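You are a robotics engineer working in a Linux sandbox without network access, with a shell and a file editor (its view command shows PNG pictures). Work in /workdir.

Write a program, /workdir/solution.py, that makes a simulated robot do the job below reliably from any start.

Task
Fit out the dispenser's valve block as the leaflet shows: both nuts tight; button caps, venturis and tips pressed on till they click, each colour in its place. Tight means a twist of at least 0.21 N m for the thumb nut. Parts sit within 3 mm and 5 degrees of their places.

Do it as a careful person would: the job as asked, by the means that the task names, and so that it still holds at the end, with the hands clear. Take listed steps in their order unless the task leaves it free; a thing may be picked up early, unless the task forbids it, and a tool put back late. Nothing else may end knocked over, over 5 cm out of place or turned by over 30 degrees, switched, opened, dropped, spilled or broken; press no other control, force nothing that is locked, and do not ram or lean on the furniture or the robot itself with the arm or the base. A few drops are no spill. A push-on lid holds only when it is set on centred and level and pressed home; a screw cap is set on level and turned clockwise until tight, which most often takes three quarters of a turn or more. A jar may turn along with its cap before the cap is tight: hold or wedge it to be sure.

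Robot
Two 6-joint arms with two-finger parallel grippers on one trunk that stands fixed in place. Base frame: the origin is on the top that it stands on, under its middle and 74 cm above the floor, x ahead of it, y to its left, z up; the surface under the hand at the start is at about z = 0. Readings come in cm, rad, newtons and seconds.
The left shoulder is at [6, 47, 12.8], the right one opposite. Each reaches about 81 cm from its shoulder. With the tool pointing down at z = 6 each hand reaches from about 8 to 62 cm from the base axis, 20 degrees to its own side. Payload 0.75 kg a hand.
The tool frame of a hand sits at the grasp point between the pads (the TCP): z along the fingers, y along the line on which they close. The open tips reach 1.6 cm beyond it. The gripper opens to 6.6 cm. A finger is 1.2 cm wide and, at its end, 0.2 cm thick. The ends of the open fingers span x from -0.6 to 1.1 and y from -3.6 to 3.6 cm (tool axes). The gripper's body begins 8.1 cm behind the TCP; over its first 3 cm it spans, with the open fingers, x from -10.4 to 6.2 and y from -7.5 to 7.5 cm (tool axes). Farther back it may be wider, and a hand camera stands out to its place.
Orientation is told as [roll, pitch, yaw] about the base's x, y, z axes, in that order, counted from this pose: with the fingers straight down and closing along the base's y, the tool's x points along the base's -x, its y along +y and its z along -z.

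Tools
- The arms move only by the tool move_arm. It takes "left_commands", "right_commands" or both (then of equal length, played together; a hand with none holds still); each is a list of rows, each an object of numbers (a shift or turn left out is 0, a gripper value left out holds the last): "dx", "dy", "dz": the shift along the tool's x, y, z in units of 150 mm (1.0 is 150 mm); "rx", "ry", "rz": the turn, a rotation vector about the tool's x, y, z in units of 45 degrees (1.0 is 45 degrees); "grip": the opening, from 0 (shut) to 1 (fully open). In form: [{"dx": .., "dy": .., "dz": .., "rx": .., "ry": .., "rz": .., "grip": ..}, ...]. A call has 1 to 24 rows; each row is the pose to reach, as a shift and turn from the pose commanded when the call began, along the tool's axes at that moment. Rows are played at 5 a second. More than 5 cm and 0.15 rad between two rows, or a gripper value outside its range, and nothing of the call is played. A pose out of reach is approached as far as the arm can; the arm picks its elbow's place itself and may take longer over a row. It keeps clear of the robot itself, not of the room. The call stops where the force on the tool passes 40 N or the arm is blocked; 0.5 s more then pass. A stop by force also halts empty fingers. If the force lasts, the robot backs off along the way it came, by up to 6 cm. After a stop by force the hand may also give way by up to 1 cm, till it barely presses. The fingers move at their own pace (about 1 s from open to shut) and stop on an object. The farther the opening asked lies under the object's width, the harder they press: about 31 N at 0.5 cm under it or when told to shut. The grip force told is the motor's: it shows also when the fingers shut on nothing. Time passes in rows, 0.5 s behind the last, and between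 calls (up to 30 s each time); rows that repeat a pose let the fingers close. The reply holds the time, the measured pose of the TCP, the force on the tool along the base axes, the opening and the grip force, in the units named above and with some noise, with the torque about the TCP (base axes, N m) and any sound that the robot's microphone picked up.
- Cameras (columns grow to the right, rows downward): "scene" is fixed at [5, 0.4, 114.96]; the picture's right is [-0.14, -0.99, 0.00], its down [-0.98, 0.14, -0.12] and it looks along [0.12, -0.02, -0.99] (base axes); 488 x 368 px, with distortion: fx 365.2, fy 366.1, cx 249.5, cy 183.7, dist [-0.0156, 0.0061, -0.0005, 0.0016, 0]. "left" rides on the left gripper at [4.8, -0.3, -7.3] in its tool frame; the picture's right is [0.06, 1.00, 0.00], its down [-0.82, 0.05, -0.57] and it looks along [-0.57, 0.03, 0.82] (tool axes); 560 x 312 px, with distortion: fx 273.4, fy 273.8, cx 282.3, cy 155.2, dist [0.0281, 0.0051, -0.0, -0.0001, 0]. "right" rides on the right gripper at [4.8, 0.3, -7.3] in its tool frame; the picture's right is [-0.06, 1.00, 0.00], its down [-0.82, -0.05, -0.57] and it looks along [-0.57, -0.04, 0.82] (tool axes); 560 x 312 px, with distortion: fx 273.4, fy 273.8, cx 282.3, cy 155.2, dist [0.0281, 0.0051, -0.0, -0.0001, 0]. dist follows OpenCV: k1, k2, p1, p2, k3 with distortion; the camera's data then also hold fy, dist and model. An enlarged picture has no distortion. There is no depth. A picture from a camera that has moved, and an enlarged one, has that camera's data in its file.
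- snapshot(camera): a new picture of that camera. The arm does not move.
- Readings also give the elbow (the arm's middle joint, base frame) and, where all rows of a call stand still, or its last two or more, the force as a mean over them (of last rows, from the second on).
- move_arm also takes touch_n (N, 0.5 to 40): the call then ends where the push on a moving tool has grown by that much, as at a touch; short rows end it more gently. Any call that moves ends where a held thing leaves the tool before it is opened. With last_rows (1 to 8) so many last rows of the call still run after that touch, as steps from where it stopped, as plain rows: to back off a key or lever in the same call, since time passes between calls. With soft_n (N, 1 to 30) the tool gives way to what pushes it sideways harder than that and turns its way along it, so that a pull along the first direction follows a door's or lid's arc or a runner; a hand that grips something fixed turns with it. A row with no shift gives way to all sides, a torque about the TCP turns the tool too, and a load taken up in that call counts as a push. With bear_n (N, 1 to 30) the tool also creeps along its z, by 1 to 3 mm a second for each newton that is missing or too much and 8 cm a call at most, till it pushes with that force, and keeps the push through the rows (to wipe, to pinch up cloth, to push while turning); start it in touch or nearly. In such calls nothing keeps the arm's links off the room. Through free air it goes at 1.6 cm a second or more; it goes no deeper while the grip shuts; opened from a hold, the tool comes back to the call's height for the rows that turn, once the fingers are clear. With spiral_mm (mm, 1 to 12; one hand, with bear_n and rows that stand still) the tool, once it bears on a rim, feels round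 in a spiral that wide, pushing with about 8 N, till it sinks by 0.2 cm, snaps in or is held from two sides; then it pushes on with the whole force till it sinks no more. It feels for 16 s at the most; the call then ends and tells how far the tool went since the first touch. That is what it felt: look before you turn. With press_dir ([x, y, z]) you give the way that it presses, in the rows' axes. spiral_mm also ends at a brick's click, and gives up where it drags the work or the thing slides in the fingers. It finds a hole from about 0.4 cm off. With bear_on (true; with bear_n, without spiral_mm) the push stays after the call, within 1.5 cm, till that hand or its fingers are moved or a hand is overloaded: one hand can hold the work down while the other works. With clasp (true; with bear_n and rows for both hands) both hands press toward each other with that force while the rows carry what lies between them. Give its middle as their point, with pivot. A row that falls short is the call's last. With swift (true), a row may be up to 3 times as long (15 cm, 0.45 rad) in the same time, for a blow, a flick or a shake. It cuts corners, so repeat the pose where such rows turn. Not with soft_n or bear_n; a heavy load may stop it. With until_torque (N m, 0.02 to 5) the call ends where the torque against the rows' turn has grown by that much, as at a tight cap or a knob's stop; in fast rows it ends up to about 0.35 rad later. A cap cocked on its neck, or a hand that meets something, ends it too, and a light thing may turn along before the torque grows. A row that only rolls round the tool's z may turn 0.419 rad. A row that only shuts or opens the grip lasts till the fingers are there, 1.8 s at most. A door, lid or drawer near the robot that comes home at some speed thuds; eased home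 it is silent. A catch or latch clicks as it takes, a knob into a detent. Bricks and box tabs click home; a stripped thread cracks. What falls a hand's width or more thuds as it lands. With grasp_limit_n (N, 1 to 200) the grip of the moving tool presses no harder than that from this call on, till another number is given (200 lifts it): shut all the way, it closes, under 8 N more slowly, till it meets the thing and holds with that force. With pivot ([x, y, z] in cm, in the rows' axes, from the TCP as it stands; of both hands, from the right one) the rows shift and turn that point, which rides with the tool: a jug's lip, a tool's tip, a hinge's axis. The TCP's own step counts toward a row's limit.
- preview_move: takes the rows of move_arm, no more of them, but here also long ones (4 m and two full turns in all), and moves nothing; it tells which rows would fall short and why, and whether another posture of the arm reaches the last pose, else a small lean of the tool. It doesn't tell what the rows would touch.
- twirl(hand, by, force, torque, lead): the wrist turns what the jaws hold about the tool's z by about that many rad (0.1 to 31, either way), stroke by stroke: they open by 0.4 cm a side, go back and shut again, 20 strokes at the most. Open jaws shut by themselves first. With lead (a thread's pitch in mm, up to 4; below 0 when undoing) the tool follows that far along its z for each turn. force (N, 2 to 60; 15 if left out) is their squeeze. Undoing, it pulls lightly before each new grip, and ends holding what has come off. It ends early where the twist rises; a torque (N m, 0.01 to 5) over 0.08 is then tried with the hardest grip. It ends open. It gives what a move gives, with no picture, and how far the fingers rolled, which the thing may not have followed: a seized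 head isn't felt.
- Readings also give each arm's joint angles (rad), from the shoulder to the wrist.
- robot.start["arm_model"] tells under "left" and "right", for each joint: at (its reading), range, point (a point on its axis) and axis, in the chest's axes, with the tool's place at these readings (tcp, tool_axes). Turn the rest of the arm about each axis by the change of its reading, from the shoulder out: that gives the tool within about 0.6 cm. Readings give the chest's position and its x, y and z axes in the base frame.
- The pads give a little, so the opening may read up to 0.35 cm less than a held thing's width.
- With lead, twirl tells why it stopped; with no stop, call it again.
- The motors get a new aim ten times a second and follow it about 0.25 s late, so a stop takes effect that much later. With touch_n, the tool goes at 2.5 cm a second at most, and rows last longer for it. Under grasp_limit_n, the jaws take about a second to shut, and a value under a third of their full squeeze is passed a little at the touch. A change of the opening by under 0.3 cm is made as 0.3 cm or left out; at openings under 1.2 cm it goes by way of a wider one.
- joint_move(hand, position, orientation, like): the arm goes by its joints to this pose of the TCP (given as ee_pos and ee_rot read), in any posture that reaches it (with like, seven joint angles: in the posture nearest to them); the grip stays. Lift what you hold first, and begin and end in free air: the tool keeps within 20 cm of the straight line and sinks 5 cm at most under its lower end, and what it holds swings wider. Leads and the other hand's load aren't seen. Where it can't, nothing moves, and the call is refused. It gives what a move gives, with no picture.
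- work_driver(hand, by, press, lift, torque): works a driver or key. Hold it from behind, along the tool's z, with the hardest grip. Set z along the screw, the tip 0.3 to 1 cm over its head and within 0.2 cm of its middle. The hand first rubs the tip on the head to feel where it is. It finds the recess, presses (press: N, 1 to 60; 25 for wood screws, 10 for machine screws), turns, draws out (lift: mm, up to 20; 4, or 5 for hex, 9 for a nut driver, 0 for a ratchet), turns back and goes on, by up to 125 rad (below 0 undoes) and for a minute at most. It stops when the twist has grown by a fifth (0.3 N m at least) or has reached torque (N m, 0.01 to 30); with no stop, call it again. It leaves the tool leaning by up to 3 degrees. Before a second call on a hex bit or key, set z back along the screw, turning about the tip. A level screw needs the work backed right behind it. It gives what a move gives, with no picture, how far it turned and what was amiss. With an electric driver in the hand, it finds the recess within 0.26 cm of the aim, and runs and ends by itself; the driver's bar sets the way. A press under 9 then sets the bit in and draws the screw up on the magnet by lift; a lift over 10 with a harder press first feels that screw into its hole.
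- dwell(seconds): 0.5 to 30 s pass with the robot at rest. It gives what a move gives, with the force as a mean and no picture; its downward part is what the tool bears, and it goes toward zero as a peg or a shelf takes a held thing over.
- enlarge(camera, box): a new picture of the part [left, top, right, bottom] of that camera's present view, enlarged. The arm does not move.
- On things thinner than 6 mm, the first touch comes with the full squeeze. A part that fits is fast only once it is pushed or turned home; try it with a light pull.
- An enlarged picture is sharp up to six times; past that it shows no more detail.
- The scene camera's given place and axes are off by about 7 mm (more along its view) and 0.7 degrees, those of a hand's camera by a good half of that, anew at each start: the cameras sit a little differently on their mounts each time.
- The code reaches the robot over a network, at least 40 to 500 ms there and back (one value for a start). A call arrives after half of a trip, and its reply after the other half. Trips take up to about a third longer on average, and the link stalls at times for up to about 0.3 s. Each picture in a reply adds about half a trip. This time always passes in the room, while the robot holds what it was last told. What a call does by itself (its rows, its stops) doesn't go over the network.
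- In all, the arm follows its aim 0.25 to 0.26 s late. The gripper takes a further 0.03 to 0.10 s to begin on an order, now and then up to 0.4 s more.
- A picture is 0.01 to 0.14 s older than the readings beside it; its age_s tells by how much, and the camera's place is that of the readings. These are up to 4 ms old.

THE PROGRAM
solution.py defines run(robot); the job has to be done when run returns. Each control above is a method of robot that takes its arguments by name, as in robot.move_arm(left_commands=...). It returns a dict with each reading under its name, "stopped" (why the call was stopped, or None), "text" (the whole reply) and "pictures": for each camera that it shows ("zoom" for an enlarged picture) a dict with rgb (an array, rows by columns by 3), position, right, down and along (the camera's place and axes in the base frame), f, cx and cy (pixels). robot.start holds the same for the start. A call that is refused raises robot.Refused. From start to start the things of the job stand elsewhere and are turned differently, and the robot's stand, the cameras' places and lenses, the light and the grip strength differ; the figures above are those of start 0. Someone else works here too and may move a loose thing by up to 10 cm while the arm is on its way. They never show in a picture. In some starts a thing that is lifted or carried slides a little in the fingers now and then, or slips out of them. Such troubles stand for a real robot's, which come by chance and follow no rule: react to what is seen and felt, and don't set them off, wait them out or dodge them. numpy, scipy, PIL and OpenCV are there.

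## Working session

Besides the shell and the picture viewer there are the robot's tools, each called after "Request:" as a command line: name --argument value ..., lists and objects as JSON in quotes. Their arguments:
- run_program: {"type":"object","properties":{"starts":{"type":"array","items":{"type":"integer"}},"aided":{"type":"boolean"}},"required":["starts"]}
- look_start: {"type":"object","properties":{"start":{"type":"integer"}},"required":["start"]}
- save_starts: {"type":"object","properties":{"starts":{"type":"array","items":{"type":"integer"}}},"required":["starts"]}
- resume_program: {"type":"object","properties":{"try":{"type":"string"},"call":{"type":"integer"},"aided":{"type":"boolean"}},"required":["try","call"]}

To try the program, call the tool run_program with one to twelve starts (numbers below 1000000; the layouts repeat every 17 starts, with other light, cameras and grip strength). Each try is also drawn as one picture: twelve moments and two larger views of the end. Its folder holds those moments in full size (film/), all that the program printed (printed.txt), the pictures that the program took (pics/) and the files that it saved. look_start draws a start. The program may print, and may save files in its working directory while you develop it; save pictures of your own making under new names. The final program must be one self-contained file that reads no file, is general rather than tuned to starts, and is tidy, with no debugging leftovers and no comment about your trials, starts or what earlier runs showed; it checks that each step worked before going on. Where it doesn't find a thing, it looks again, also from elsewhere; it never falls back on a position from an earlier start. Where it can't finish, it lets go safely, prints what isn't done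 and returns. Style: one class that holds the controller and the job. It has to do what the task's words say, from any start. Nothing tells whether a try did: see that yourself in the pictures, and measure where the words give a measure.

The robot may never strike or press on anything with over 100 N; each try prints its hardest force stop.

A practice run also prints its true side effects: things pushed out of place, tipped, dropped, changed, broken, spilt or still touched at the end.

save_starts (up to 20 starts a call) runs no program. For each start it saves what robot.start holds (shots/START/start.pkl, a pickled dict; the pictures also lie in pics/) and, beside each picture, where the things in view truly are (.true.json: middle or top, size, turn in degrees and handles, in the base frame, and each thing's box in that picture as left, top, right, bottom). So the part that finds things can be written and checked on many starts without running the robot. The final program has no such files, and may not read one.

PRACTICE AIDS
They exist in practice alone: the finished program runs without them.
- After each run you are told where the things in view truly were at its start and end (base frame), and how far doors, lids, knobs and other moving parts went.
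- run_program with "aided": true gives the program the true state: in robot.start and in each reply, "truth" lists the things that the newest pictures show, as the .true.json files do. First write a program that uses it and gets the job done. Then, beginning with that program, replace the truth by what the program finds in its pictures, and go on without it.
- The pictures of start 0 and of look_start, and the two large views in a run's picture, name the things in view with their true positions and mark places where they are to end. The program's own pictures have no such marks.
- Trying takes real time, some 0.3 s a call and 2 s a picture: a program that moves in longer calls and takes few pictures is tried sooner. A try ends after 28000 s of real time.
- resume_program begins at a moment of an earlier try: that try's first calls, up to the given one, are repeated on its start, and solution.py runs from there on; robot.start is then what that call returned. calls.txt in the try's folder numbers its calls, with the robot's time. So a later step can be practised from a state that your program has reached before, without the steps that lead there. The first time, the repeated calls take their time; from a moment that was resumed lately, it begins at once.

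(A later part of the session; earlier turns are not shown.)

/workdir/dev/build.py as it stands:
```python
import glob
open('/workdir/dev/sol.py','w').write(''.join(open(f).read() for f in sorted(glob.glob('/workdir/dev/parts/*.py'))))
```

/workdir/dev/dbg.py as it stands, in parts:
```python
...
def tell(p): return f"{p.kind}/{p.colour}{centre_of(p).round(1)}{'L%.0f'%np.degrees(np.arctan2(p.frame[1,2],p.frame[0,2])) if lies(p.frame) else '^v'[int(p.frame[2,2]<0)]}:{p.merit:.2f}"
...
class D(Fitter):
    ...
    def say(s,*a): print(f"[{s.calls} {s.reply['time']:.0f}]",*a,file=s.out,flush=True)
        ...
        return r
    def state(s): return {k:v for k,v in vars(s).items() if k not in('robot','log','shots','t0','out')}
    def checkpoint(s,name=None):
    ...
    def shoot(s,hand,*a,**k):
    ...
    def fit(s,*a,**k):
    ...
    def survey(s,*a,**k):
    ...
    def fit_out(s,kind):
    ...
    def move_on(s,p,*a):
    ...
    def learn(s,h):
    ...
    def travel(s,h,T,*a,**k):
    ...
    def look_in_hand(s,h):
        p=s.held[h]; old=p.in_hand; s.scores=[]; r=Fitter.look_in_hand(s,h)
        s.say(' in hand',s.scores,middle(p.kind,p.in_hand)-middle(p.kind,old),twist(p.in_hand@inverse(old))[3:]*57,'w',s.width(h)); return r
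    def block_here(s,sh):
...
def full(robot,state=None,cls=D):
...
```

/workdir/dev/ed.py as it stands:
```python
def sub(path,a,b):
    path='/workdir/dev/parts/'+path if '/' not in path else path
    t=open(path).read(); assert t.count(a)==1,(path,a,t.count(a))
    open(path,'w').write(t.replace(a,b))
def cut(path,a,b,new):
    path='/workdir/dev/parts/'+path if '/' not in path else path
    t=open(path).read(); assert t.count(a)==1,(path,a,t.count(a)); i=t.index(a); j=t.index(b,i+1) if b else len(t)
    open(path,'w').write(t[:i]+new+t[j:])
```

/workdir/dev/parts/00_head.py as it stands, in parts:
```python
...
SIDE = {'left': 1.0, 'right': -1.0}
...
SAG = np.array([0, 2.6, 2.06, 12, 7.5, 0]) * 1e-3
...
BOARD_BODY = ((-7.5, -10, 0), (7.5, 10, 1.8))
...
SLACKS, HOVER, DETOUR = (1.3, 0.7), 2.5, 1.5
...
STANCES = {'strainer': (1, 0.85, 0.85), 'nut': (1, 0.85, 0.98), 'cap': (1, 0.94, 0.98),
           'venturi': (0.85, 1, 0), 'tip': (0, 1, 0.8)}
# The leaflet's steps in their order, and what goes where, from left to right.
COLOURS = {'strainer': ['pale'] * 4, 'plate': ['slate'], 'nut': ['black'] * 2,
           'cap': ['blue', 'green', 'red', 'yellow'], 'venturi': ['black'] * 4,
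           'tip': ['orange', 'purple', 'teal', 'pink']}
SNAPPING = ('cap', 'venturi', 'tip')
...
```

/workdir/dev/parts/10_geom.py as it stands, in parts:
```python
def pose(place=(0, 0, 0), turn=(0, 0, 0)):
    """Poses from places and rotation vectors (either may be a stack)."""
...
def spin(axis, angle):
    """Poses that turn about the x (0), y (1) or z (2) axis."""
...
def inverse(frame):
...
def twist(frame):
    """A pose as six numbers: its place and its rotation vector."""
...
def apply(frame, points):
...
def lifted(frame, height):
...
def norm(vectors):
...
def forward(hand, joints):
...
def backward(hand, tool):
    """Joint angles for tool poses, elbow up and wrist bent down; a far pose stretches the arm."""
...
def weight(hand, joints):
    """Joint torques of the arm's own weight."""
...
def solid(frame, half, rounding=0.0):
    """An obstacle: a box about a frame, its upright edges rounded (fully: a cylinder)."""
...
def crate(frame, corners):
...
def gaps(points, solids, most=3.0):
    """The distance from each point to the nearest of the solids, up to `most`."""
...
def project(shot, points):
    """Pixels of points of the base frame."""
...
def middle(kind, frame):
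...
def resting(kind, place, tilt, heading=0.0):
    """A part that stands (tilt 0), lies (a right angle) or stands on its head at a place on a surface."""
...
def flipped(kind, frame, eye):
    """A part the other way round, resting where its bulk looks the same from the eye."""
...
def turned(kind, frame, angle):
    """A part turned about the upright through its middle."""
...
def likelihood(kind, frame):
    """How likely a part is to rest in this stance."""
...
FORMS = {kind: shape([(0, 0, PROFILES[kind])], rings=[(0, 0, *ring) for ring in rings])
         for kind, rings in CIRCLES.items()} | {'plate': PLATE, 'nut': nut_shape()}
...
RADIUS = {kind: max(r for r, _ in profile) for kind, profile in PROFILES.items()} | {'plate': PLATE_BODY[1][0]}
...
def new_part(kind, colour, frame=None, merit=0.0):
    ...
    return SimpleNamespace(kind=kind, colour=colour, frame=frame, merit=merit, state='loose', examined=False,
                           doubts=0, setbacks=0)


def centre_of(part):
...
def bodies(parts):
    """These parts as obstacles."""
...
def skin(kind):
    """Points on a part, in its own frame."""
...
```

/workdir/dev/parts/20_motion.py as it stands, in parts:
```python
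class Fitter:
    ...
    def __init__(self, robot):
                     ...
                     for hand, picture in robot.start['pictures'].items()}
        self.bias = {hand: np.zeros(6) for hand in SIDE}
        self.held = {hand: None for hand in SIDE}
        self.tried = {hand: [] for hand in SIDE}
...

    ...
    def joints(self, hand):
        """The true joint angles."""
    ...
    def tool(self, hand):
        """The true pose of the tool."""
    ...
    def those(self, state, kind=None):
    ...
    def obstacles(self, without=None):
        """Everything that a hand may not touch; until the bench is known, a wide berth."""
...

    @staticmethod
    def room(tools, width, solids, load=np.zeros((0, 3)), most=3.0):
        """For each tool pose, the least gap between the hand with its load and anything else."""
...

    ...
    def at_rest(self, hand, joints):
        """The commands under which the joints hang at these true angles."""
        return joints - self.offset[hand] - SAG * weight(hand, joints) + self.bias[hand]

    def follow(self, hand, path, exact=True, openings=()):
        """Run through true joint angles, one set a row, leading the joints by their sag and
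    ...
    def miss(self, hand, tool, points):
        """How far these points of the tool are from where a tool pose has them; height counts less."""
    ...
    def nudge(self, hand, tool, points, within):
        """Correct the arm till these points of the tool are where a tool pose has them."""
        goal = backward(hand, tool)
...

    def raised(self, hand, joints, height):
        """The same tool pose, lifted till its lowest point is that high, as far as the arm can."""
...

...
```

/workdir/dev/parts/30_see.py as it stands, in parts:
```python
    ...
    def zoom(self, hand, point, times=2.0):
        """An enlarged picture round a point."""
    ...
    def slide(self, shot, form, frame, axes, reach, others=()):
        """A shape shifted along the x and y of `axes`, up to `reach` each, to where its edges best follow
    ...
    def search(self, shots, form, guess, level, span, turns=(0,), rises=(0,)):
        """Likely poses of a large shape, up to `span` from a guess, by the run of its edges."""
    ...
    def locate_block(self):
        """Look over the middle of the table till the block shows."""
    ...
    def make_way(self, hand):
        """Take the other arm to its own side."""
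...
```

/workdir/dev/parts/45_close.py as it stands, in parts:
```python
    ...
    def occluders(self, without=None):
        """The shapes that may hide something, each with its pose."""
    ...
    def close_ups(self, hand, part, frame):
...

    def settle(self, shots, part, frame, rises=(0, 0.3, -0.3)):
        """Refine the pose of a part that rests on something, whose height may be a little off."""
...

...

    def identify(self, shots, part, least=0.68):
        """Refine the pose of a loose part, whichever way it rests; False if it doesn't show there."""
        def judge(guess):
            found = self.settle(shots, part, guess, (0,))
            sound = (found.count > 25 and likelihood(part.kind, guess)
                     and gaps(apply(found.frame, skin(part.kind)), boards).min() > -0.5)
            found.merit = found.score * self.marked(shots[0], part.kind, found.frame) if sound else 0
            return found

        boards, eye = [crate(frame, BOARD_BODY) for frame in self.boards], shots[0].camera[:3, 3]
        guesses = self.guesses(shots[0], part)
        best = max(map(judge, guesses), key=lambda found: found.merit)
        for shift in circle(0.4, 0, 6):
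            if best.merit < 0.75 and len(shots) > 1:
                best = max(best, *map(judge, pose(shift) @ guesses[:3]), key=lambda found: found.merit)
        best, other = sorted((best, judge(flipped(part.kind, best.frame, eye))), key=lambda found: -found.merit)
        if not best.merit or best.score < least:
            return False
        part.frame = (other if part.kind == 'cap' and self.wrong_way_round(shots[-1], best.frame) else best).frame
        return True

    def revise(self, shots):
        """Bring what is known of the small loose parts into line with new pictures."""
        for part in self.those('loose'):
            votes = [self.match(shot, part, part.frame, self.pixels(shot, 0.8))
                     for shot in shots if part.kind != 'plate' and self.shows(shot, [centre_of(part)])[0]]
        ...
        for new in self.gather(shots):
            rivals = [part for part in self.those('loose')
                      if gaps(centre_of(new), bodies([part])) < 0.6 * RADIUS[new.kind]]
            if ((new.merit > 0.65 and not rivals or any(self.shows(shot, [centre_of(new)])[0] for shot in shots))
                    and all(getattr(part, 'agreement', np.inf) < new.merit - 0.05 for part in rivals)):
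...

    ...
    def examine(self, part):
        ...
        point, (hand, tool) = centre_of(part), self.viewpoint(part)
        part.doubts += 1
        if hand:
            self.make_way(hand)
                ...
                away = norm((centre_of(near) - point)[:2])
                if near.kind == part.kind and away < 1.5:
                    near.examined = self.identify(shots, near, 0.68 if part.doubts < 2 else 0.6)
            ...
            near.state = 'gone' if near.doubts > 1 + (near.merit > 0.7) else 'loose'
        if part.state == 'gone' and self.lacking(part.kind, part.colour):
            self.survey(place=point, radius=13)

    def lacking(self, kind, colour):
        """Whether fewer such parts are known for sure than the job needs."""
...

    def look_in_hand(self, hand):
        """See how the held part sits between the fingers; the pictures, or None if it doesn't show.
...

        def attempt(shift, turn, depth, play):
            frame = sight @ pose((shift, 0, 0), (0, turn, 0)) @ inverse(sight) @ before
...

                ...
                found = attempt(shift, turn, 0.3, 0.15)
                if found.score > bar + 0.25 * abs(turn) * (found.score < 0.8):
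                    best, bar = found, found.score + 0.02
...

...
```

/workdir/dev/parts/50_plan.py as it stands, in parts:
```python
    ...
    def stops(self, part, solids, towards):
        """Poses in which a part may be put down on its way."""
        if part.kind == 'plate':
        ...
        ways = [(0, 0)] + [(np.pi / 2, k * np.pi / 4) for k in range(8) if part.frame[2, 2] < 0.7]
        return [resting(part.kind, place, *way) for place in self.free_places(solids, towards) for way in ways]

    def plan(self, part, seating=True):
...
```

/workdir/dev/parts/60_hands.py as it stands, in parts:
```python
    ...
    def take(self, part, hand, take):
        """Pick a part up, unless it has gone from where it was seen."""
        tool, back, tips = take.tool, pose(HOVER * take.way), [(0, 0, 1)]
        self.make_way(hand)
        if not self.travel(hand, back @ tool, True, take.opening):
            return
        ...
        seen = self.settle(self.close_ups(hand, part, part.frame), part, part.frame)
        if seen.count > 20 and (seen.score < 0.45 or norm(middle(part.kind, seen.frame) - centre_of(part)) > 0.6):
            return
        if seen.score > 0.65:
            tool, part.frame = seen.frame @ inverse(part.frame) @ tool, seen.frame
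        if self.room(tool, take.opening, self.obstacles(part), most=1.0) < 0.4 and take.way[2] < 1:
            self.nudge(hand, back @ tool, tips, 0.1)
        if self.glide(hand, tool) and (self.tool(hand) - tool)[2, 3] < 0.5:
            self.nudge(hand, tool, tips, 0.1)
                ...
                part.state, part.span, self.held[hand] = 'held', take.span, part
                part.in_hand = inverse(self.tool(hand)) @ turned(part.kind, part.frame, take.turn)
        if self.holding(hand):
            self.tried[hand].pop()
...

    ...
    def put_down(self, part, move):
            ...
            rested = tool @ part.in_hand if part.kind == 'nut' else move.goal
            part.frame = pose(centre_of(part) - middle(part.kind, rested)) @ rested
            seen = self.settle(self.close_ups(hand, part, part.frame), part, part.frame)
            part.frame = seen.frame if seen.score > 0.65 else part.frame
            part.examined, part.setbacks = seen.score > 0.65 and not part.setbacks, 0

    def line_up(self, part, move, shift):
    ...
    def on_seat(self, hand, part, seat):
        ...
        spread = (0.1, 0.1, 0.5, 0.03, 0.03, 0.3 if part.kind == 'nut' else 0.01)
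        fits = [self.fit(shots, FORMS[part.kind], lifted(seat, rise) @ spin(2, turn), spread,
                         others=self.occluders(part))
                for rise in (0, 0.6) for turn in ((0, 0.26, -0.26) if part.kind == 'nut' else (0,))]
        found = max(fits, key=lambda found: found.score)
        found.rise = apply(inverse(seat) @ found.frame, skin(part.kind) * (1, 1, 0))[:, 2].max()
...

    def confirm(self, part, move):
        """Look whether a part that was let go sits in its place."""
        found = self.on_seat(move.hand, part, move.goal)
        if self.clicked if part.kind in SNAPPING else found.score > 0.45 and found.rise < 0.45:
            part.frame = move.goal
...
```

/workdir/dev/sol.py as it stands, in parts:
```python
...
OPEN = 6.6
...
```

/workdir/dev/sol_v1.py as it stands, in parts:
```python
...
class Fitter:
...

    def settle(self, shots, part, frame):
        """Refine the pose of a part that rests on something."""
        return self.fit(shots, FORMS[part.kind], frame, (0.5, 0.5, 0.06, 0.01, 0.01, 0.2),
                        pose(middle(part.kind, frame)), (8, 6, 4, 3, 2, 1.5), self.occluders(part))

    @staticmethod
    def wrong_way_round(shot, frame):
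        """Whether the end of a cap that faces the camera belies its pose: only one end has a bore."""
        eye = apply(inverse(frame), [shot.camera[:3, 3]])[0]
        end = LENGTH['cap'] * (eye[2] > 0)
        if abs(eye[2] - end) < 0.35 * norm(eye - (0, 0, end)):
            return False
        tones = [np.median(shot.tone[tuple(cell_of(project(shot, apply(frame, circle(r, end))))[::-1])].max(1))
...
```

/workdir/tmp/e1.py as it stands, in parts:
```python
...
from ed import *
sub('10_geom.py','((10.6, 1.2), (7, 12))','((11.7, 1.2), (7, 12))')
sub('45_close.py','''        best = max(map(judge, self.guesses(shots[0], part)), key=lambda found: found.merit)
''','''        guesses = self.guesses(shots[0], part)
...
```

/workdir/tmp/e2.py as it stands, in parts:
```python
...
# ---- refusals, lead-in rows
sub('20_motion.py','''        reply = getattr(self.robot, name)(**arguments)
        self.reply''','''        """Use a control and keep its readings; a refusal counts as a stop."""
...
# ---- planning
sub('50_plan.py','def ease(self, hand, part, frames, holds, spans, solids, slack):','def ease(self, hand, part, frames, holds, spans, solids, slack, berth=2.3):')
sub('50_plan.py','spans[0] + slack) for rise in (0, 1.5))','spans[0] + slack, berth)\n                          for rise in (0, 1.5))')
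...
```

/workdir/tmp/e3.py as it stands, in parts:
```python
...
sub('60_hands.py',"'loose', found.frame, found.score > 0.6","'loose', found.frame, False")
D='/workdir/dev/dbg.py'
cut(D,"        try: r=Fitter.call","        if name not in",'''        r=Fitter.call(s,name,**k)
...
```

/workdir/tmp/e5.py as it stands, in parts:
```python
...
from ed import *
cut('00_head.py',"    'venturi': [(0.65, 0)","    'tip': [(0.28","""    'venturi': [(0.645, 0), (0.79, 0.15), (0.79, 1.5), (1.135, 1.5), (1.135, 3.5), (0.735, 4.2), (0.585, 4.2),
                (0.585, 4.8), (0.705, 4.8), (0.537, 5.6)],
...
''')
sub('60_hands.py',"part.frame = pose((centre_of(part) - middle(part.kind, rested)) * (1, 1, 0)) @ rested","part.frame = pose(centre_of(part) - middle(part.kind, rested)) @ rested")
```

```bash
cd /workdir; python - <<'E'
import sys; sys.path.insert(0,'dev')
from ed import *
# --- aim trim instead of joint bias
sub('20_motion.py',"        self.bias = {hand: np.zeros(6) for hand in SIDE}\n","")
sub('20_motion.py'," - SAG * weight(hand, joints) + self.bias[hand]"," - SAG * weight(hand, joints)")
cut('20_motion.py','''        """Correct the arm till these''','''    def raised''','''        """Correct the arm till these points of the tool are where a tool pose has them.  Rows count from
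        a commanded pose that is never told, so the reckoned one is drawn toward how the arm hangs."""
        for _ in range(7):
            if self.miss(hand, tool, points) < within:
                break
            drift = twist(inverse(self.aim[hand]) @ forward(hand, self.at_rest(hand, self.joints(hand))))
            self.aim[hand] = self.aim[hand] @ pose(0.3 * drift[:3].clip(-0.3, 0.3), 0.15 * drift[3:].clip(-0.006, 0.006))
            if not self.follow(hand, [backward(hand, tool)]):
                break

''')
# --- settle with slide
cut('45_close.py','''    def settle(self''','''    @staticmethod
    def wrong_way''','''    def settle(self, shots, part, frame):
        """Refine the pose of a part that rests on something.  Far from the block, heights show a little
        off: `frame` is the pose as it shows, `rested` that pose at the height that was given."""
        form, others = FORMS[part.kind], self.occluders(part)
        start = self.slide(shots[0], form, frame, pose(), (0.84, 0.84), others)
        found = self.fit(shots, form, start, (0.5, 0.5, 0.12, 0.01, 0.01, 0.2), pose(middle(part.kind, start)),
                         (5, 4, 3, 2, 1.5, 1.5), others)
        sunk = (middle(part.kind, frame) - middle(part.kind, found.frame))[2]
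        found.rested, found.score = lifted(found.frame, sunk), found.score * (abs(sunk) < 0.55)
        return found

''')
cut('45_close.py','''    def identify(self''','''    def revise''','''    def identify(self, shots, part, least=0.68):
        """Refine the pose of a loose part, whichever way it rests; False if it doesn't show there."""
        def judge(guess):
            found = self.settle(shots, part, guess)
            sound = (found.count > 25 and likelihood(part.kind, guess)
                     and gaps(apply(found.rested, skin(part.kind)), boards).min() > -0.5)
            found.merit = found.score * self.marked(shots[0], part.kind, found.frame) if sound else 0
            return found

        boards, eye = [crate(frame, BOARD_BODY) for frame in self.boards], shots[0].camera[:3, 3]
        best = max(map(judge, self.guesses(shots[0], part)), key=lambda found: found.merit)
        best, other = sorted((best, judge(flipped(part.kind, best.rested, eye))), key=lambda found: -found.merit)
        if not best.merit or best.score < least:
            return False
        part.frame = (other if part.kind == 'cap' and self.wrong_way_round(shots[-1], best.frame) else best).rested
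        for double in self.rivals(part):
            double.state = 'gone' if double.colour == part.colour else 'loose'
        return True

    def rivals(self, part):
        """The other loose parts that are thought to lie where this one does."""
        return [other for other in self.those('loose')
                if other is not part and gaps(centre_of(part), bodies([other])) < 0.6 * RADIUS[part.kind]]

''')
sub('45_close.py','''            rivals = [part for part in self.those('loose')
                      if gaps(centre_of(new), bodies([part])) < 0.6 * RADIUS[new.kind]]
''','''            rivals = self.rivals(new)
''')
sub('45_close.py','''                if near.kind == part.kind and away < 1.5:''','''                if near.state == 'gone':
                    continue
                if near.kind == part.kind and away < 1.5:''')
sub('45_close.py','''        if part.state == 'gone' and self.lacking(part.kind, part.colour):
            self.survey(place=point, radius=13)
''','''        if part.state == 'gone' and part.merit > 0.65 and sure > self.known(part.kind, part.colour):
            self.survey(place=point, radius=13)
''')
sub('45_close.py','''        part.doubts += 1
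        if hand:''','''        sure, part.doubts = self.known(part.kind, part.colour), part.doubts + 1
        if hand:''')
cut('45_close.py','''    def lacking(self''','''    def look_in_hand''','''    def known(self, kind, colour):
        """How many such parts are known for sure, of as many as the job needs."""
        return min(sum(part.state != 'gone' and part.merit > 0.65 and (part.kind, part.colour) == (kind, colour)
                       for part in self.parts), COLOURS[kind].count(colour))

''')
cut('45_close.py','''        def attempt(shift''','''                if found.score > bar''','''        def attempt(turn, reach, depth, play):
            frame = sight @ spin(1, turn) @ inverse(sight) @ before
            frame = self.slide(shots[0], FORMS[part.kind], frame, sight, (reach, reach / 5))
            return self.fit(shots, FORMS[part.kind], frame, (0.3, 0.1, depth, 0.02, play, roll), sight,
                            (10, 7, 5, 3.5, 2.5, 2, 1.5))

        best = attempt(0, 0.35, 0.05, 0.02)
        bar = best.score + 0.05
        for turn in (0, 0.25, -0.25, 0.5, -0.5, 0.8, -0.8, 1.1, -1.1):
            if best.score < 0.8:
                found = attempt(turn, 0.7, 0.3, 0.15)
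''')
sub('60_hands.py','''            tool, part.frame = seen.frame @ inverse(part.frame) @ tool, seen.frame
        if self.room(tool, take.opening, self.obstacles(part), most=1.0) < 0.4 and take.way[2] < 1:
            self.nudge(hand, back @ tool, tips, 0.1)
''','''            tool, part.frame = seen.frame @ inverse(part.frame) @ tool, seen.rested
        tight = self.room(tool, take.opening, self.obstacles(part), most=1.0) < 0.4 and take.way[2] < 1
        self.nudge(hand, back @ tool, tips, 0.1 if tight else 0.5)
''')
sub('60_hands.py','''                part.in_hand = inverse(self.tool(hand)) @ turned(part.kind, part.frame, take.turn)
''','''                part.in_hand = inverse(self.tool(hand)) @ tool @ inverse(take.tool) @ planned
''')
sub('60_hands.py','''        tool, back, tips = take.tool, pose(HOVER * take.way), [(0, 0, 1)]
''','''        tool, back, tips = take.tool, pose(HOVER * take.way), [(0, 0, 1)]
        planned = turned(part.kind, part.frame, take.turn)
''')
sub('60_hands.py','''norm(middle(part.kind, seen.frame) - centre_of(part)) > 0.6):''','''norm(middle(part.kind, seen.rested) - centre_of(part)) > 0.7):''')
sub('60_hands.py','''            part.frame = pose(centre_of(part) - middle(part.kind, rested)) @ rested
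            seen = self.settle(self.close_ups(hand, part, part.frame), part, part.frame)
            part.frame = seen.frame if seen.score > 0.65 else part.frame
            part.examined, part.setbacks = seen.score > 0.65 and not part.setbacks, 0
''','''            part.frame = pose((centre_of(part) - middle(part.kind, rested)) * (1, 1, 0)) @ rested
            seen = self.settle(self.close_ups(hand, part, part.frame), part, part.frame)
            part.frame = seen.rested if seen.score > 0.7 else part.frame
            part.examined, part.setbacks = seen.score > 0.7 and not part.setbacks, 0
            part.trail += bodies([part])
''')
sub('10_geom.py',"doubts=0, setbacks=0)","doubts=0, setbacks=0, trail=[])")
sub('50_plan.py','''        """Poses in which a part may be put down on its way."""''','''        """Poses in which a part may be put down on its way, never twice in the same place."""''')
sub('50_plan.py','''        return [resting(part.kind, place, *way) for place in self.free_places(solids, towards) for way in ways]
''','''        ways += [(np.pi, 0)] * bool(part.frame[2, 2] < -0.7)
        return [resting(part.kind, place, *way) for place in self.free_places(solids + part.trail, towards)
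                for way in ways]
''')
sub('00_head.py',"'tip': (0, 1, 0.8)}","'tip': (0.7, 1, 0.8)}")
cut('60_hands.py','''        fits = [self.fit(shots, FORMS[part.kind], lifted(seat''','''        found = max(fits''','''        form, others = FORMS[part.kind], self.occluders(part)
        guesses = [self.slide(shots[0], form, lifted(seat, rise) @ spin(2, turn), seat, (0.21, 0.21), others)
                   for rise in (0, 0.6, 1.2) for turn in ((0, 0.26, -0.26) if part.kind == 'nut' else (0,))]
        fits = [self.fit(shots, form, guess, spread, others=others) for guess in guesses]
''')
sub('60_hands.py','''        """Look whether a part that was let go sits in its place."""
        found = self.on_seat(move.hand, part, move.goal)
        if self.clicked if part.kind in SNAPPING else found.score > 0.45 and found.rise < 0.45:''','''        """Look whether a part that was let go sits in its place.  A click or a tight thread tells more
        than a dim picture."""
        found = self.on_seat(move.hand, part, move.goal)
        shows = found.rise < 0.45 if found.score > 0.55 else part.kind == 'nut'
        if self.clicked if part.kind in SNAPPING else shows:''')
E
python dev/build.py; grep -h "on seat" runs/03[234]*/log.txt | awk '{printf "%.1f\n",$5}' | sort | uniq -c | tr '\n' ' '; 
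cat > tmp/idc.py <<'E'
# replay identify on all examine cases; compare stance with what the run concluded
import sys,re,os; sys.path.insert(0,'/workdir/dev'); sys.path.insert(0,'/workdir/tmp')
from tools import *
import dbg
from id import cases
for run in sys.argv[1:]:
    L=open(f'/workdir/runs/{run}/log.txt').read().splitlines(); n=0; T=0; gapsv=[]
    for call,s,p,shots in cases(run):
        if n>26: break
        for q in s.parts: q.trail=[]
        was=[l for l in L if 'identify' in l and f'[{shots[-1].call} ' in l and p.kind+'/'+p.colour in l]
        c=centre_of(p); was=sorted(was,key=lambda l:norm(np.array(re.search(r'\w\[([^\]]*)\]',l)[1].split(),float)-c))[:1]
        F=[]; st=s.settle
        def rec(*a): f=st(*a); F.append(f); return f
        s.settle=rec; t=time.time(); ok=s.identify(shots,p); T+=time.time()-t; n+=1
        F.sort(key=lambda f:-f.merit); alt=[f for f in F if f.frame[:3,2]@F[0].frame[:3,2]<0.8]
        new=dbg.tell(p); old=was[0].split('identify')[1].split() if was else None
        ost=was and re.search(r'\]([L^v][-\d]*):',was[0])[1]; nst=re.search(r'\]([L^v][-\d]*):',new)[1]
        same=was and ost[0]==nst[0] and (ost[0]!='L' or abs((int(ost[1:])-int(nst[1:])+180)%360-180)<12) and (old[0]=='True')==ok
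        if not same or (ok and alt and F[0].merit-alt[0].merit<0.08 and p.kind not in('cap','plate')) or F[0].merit<0.78: print(run[4:],call,ok,new,'was',old and old[0],ost,round(F[0].merit,2),alt and round(alt[0].merit,2))
    print(run,n,'%.1fs'%(T/n))
E
(timeout 570 python tmp/idc.py 034_start10 034_start11 034_start17 034_start32 034_start24 034_start12 > tmp/o1.txt 2>&1 &  timeout 570 python tmp/idc.py 034_start9 034_start13 034_start16 034_start20 034_start25 033_start2 033_start6 > tmp/o2.txt 2>&1; wait); cat tmp/o1.txt tmp/o2.txt
```

```text
      1 0.3       3 0.6      17 0.7     136 0.8     109 0.9      36 1.0 start10 140 False strainer/pale[15.1 13.2  1.4]^:0.80 was False ^ 0.11 0.11
start10 351 False nut/black[ 45.4 -39.6   0.8]^:0.58 was False ^ 0 0
start10 447 True cap/green[ 50.7 -46.5   0.9]^:0.88 was False ^ 0.77 0.47
start10 453 True cap/green[ 50.8 -46.5   0.9]^:0.88 was False ^ 0.81 0.51
start10 484 True cap/blue[ 49.9 -38.4   0.9]^:0.87 was False ^ 0.86 0.47
start10 487 True cap/blue[ 49.8 -38.5   0.9]^:0.87 was False ^ 0.72 0.5
start10 918 False tip/teal[ 50.3 -30.    0.7]L-111:0.85 was False L-111 0.67 0.45
034_start10 27 0.9s
start11 919 True tip/pink[ 13.9 -26.2   1.5]^:0.86 was False ^ 0.93 0.64
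start11 922 True tip/pink[ 14.  -26.2   1.5]^:0.86 was True v 0.9 0.65
034_start11 26 0.7s
start17 262 True plate/slate[46.6 -5.4  1.8]^:1.00 was True ^ 0.72 []
034_start17 15 0.7s
start32 251 False nut/black[ 39.2 -20.    0.8]^:0.80 was False ^ 0.03 0.03
034_start32 21 0.6s
034_start24 21 0.8s
start12 198 False strainer/pale[14.5 20.4  1.4]^:0.76 was False ^ 0.17 0.16
start12 916 True tip/pink[ 21.6 -45.9   0.8]L-162:0.88 was True L-162 0.77 0.52
034_start12 23 0.6s
start9 334 False nut/black[ 34.1 -28.3   2.5]^:0.75 was False ^ 0.31 0.29
start9 750 False tip/teal[ 22.3 -36.6   0.8]L30:0.86 was False L30 0.13 0.1
034_start9 24 0.8s
start13 211 False strainer/pale[ -2.6 -65.3   1.4]^:0.65 was False ^ 0.19 0.16
start13 215 False strainer/pale[ -1.8 -64.6   1.4]^:0.65 was False ^ 0.22 0.15
start13 259 True plate/slate[42.7 -8.4  1.8]^:1.00 was True ^ 0.76 []
start13 369 False nut/black[ 47.2 -28.7   0.8]^:0.81 was False ^ 0.04 0.04
start13 374 False nut/black[ 73.1 -28.9   0.8]^:0.71 was False ^ 0.4 0.38
start13 378 False nut/black[ 73.1 -28.9   0.8]^:0.71 was False ^ 0.41 0.41
start13 381 False nut/black[ 73.1 -28.9   0.8]^:0.71 was False ^ 0.39 0.36
start13 384 False nut/black[31.9 15.1  1.3]L90:0.64 was False L90 0.31 0.31
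034_start13 27 0.9s
start16 161 False strainer/pale[19.4 41.4  1.4]^:0.67 was False ^ 0.09 0.04
034_start16 20 0.7s
start20 462 True cap/yellow[ 49.2 -48.5   0.9]^:0.88 was True ^ 0.74 0.51
034_start20 20 0.8s
start25 601 False venturi/black[39.4 16.7  1.1]L-15:0.81 was False L-15 0.08 0.07
034_start25 21 0.7s
033_start2 21 0.8s
033_start6 25 0.8s
```

```bash
cd /workdir; cat > tmp/idv.py <<'E'
import sys,re,os; sys.path.insert(0,'/workdir/dev'); sys.path.insert(0,'/workdir/tmp')
from tools import *
from id import cases
ims=[];lab=[]
for a in sys.argv[1:]:
    run,*cs=a.split(':')
    for call,s,p,shots in cases(run):
        if str(call) not in cs: continue
        F=[]; st=s.settle
        def rec(*a): f=st(*a); F.append(f); return f
        s.settle=rec; c=centre_of(p); s.identify(shots,p); f=max(F,key=lambda f:f.merit); sh=shots[-1]
        im=overlay(sh,[(FORMS[p.kind],f.frame)],2,False); u=project(sh,[middle(p.kind,f.frame)])[0]*2
        ims.append(cv2.getRectSubPix(im,(360,300) if p.kind!='plate' else (900,750),tuple(map(float,u)))); lab.append(f'{run[4:]} {call} {f.score:.2f} {middle(p.kind,f.frame)-c}')
sheet(ims,3,labels=lab,size=(360,300))
E
python tmp/idv.py 034_start10:447:487:918 034_start20:462 034_start17:262 034_start12:916
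```

```text
(no output)
```

View /workdir/tmp/a.png

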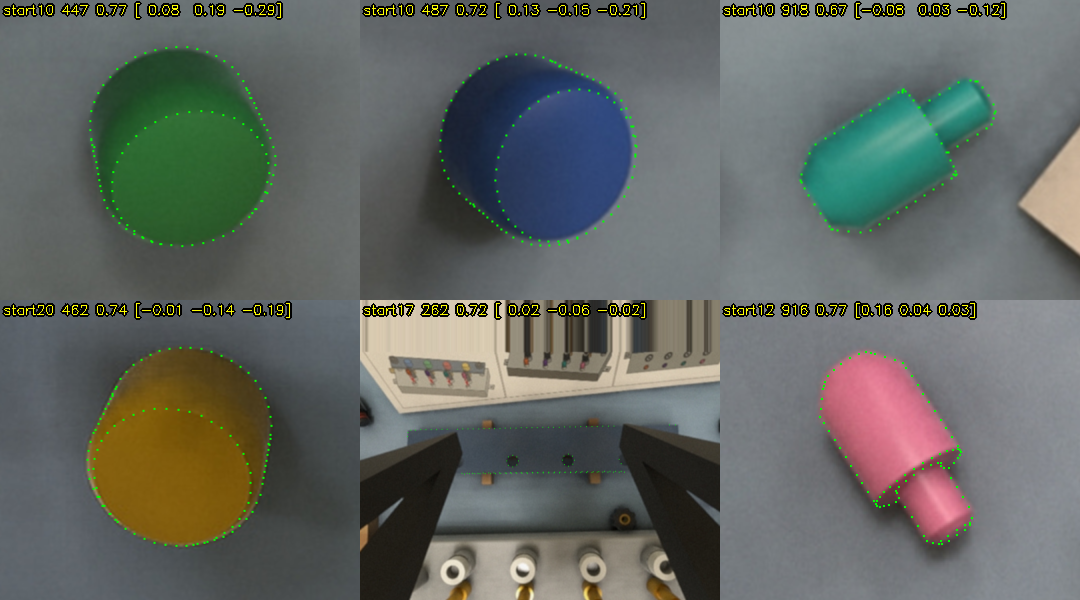

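```bash
cd /workdir; python - <<'E'
import sys; sys.path.insert(0,'dev')
from ed import *
sub('45_close.py',"(0.5, 0.5, 0.12, 0.01, 0.01, 0.2)","(0.5, 0.5, 0.22, 0.01, 0.01, 0.2)")
sub('45_close.py',"(abs(sunk) < 0.55)","(abs(sunk) < 0.65)")
sub('/workdir/dev/dbg.py',"""        s.say(' in hand',s.scores""","""        s.__dict__.setdefault('cases',[]).append(('hand',s.calls,h,p.kind,p.colour,old,p.in_hand))
        s.say(' in hand',s.scores""")
sub('/workdir/dev/dbg.py',"if k not in('robot','log','shots','t0','out')}","if k not in('robot','log','shots','t0','out','cases')}")
E
python dev/build.py
cat > dev/drop.py <<'E'
from dbg import *
class Drop(D):
    """practice only: lets parts fall over the block and photographs the result"""
    dropping=False
    def insert(s,part,move):
        if not s.dropping: return D.insert(s,part,move)
        h=move.hand
        for k in range(20):
            at=apply(s.block,[(s.rng.uniform(-7,2),SIDE[h]*s.rng.uniform(-3,13),0)])[0]
            T=pose(np.r_[(at-move.goal[:3,3])[:2],s.rng.uniform(10.3,12)-move.goal[2,3]])@move.put
            if np.isfinite(s.strain(h,T)) and s.room(T,OPEN,s.obstacles())>0.5 and s.travel(h,T): break
        s.grip(h,part.span+1.0); s.held[h]=None; part.state='gone'; s.dropping=False
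        s.call('dwell',seconds=2.0); s.say('DROPPED',part.kind,part.colour,s.tool(h)[:3,3]); s.checkpoint('dropped')
        s.tag=('hunt',part.kind,part.colour); near=None
        for hand in (h,OTHER[h]):
            s.make_way(hand); side=SIDE[hand]
            for y,d,slant,b in ((7,21,0.45,0),(7,21,0.45,np.pi),(5,20,0.4,-1.57),(8,22,0.05,None)):
                v=s.vantage(hand,apply(s.block,[(-2,y*side,1)])[0],d,slant,b and b*side,s.block[:3,1] if b!=-1.57 else None)
                if v and s.travel(hand,v.tool,True,OPEN):
                    sh=s.shoot(hand)
                    for t in sh.truth or []:
                        if part.kind in t['name'] and (part.colour not in HUES or part.colour in t['name']):
                            l=apply(inverse(s.block),[t['centre']])[0]
                            if -12<l[0]<8 and abs(l[1])<20: near=np.array(t['centre']); s.true=t
        s.say('truth',near is not None and (s.true['name'],apply(inverse(s.block),[near])[0],s.true['yaw'],s.true['tilt']))
        if near is not None:
            s.tag=('close',part.kind,part.colour,near); hand='left' if near[1]>0 else 'right'; s.make_way(hand)
            for b in (0,2.1,-2.1):
                v=s.vantage(hand,near,15,0.4,b,past=s.obstacles())
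                if v and s.travel(hand,v.tool,True,OPEN): s.shoot(hand); s.zoom(hand,near,1.7)
            if near[2]>4.3: s.extra.append(solid(pose(near),(2,2,2),2))
    def work(s):
        s.extra=[]
        s.locate_block(); s.learn('right'); s.learn('left'); s.survey()
        s.rng=np.random.default_rng(int(abs(s.block[0,3])*1e4))
        mode=s.rng.random()<0.35
        if not mode: s.fit_out('plate')
        for kind in (['strainer']*3+['nut'] if mode else s.rng.permutation(['nut','cap','venturi','tip','venturi'])[:4]):
            s.dropping=True
            for _ in range(8):
                parts=s.those('loose',kind)
                if not s.dropping or not parts: break
                s.move_on(max(parts,key=lambda p:p.merit+p.examined-0.003*norm(centre_of(p)-s.block[:3,3])))
E
cat > solution.py <<'E'
import sys
sys.path.insert(0,'/workdir/dev')
from drop import *
def run(robot): full(robot,None,Drop)
E
python - <<'E'
import json,glob
f=sorted(glob.glob('/workdir/shots/0/*/*.true.json')+glob.glob('/workdir/shots/0/*.true.json'))
print([t['name'] for t in (lambda d:d if isinstance(d,list) else d.get('things',d))(json.load(open([x for x in f if 'scene' in x][0])))])
E
```

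```text
['inlet strainer', 'inlet strainer', 'inlet strainer', 'inlet strainer', 'retaining plate', 'venturi', 'metering tip', 'button cap', 'venturi', 'metering tip', 'button cap', 'venturi', 'metering tip', 'button cap', 'venturi', 'metering tip']
```

```bash
cd /workdir; python - <<'E'
import sys; sys.path.insert(0,'dev')
from ed import *
sub('/workdir/dev/drop.py',"if part.kind in t['name'] and (part.colour not in HUES or part.colour in t['name']):","if part.kind in t['name'] and all(norm(t['centre']-o)>1.5 for o in s.old):")
sub('/workdir/dev/drop.py',"        s.extra=[]\n","        s.extra=[]; s.old=[]\n")
sub('/workdir/dev/drop.py',"            s.tag=('close'","            s.old.append(near); s.tag=('close'")
E
```

```text
(no output)
```

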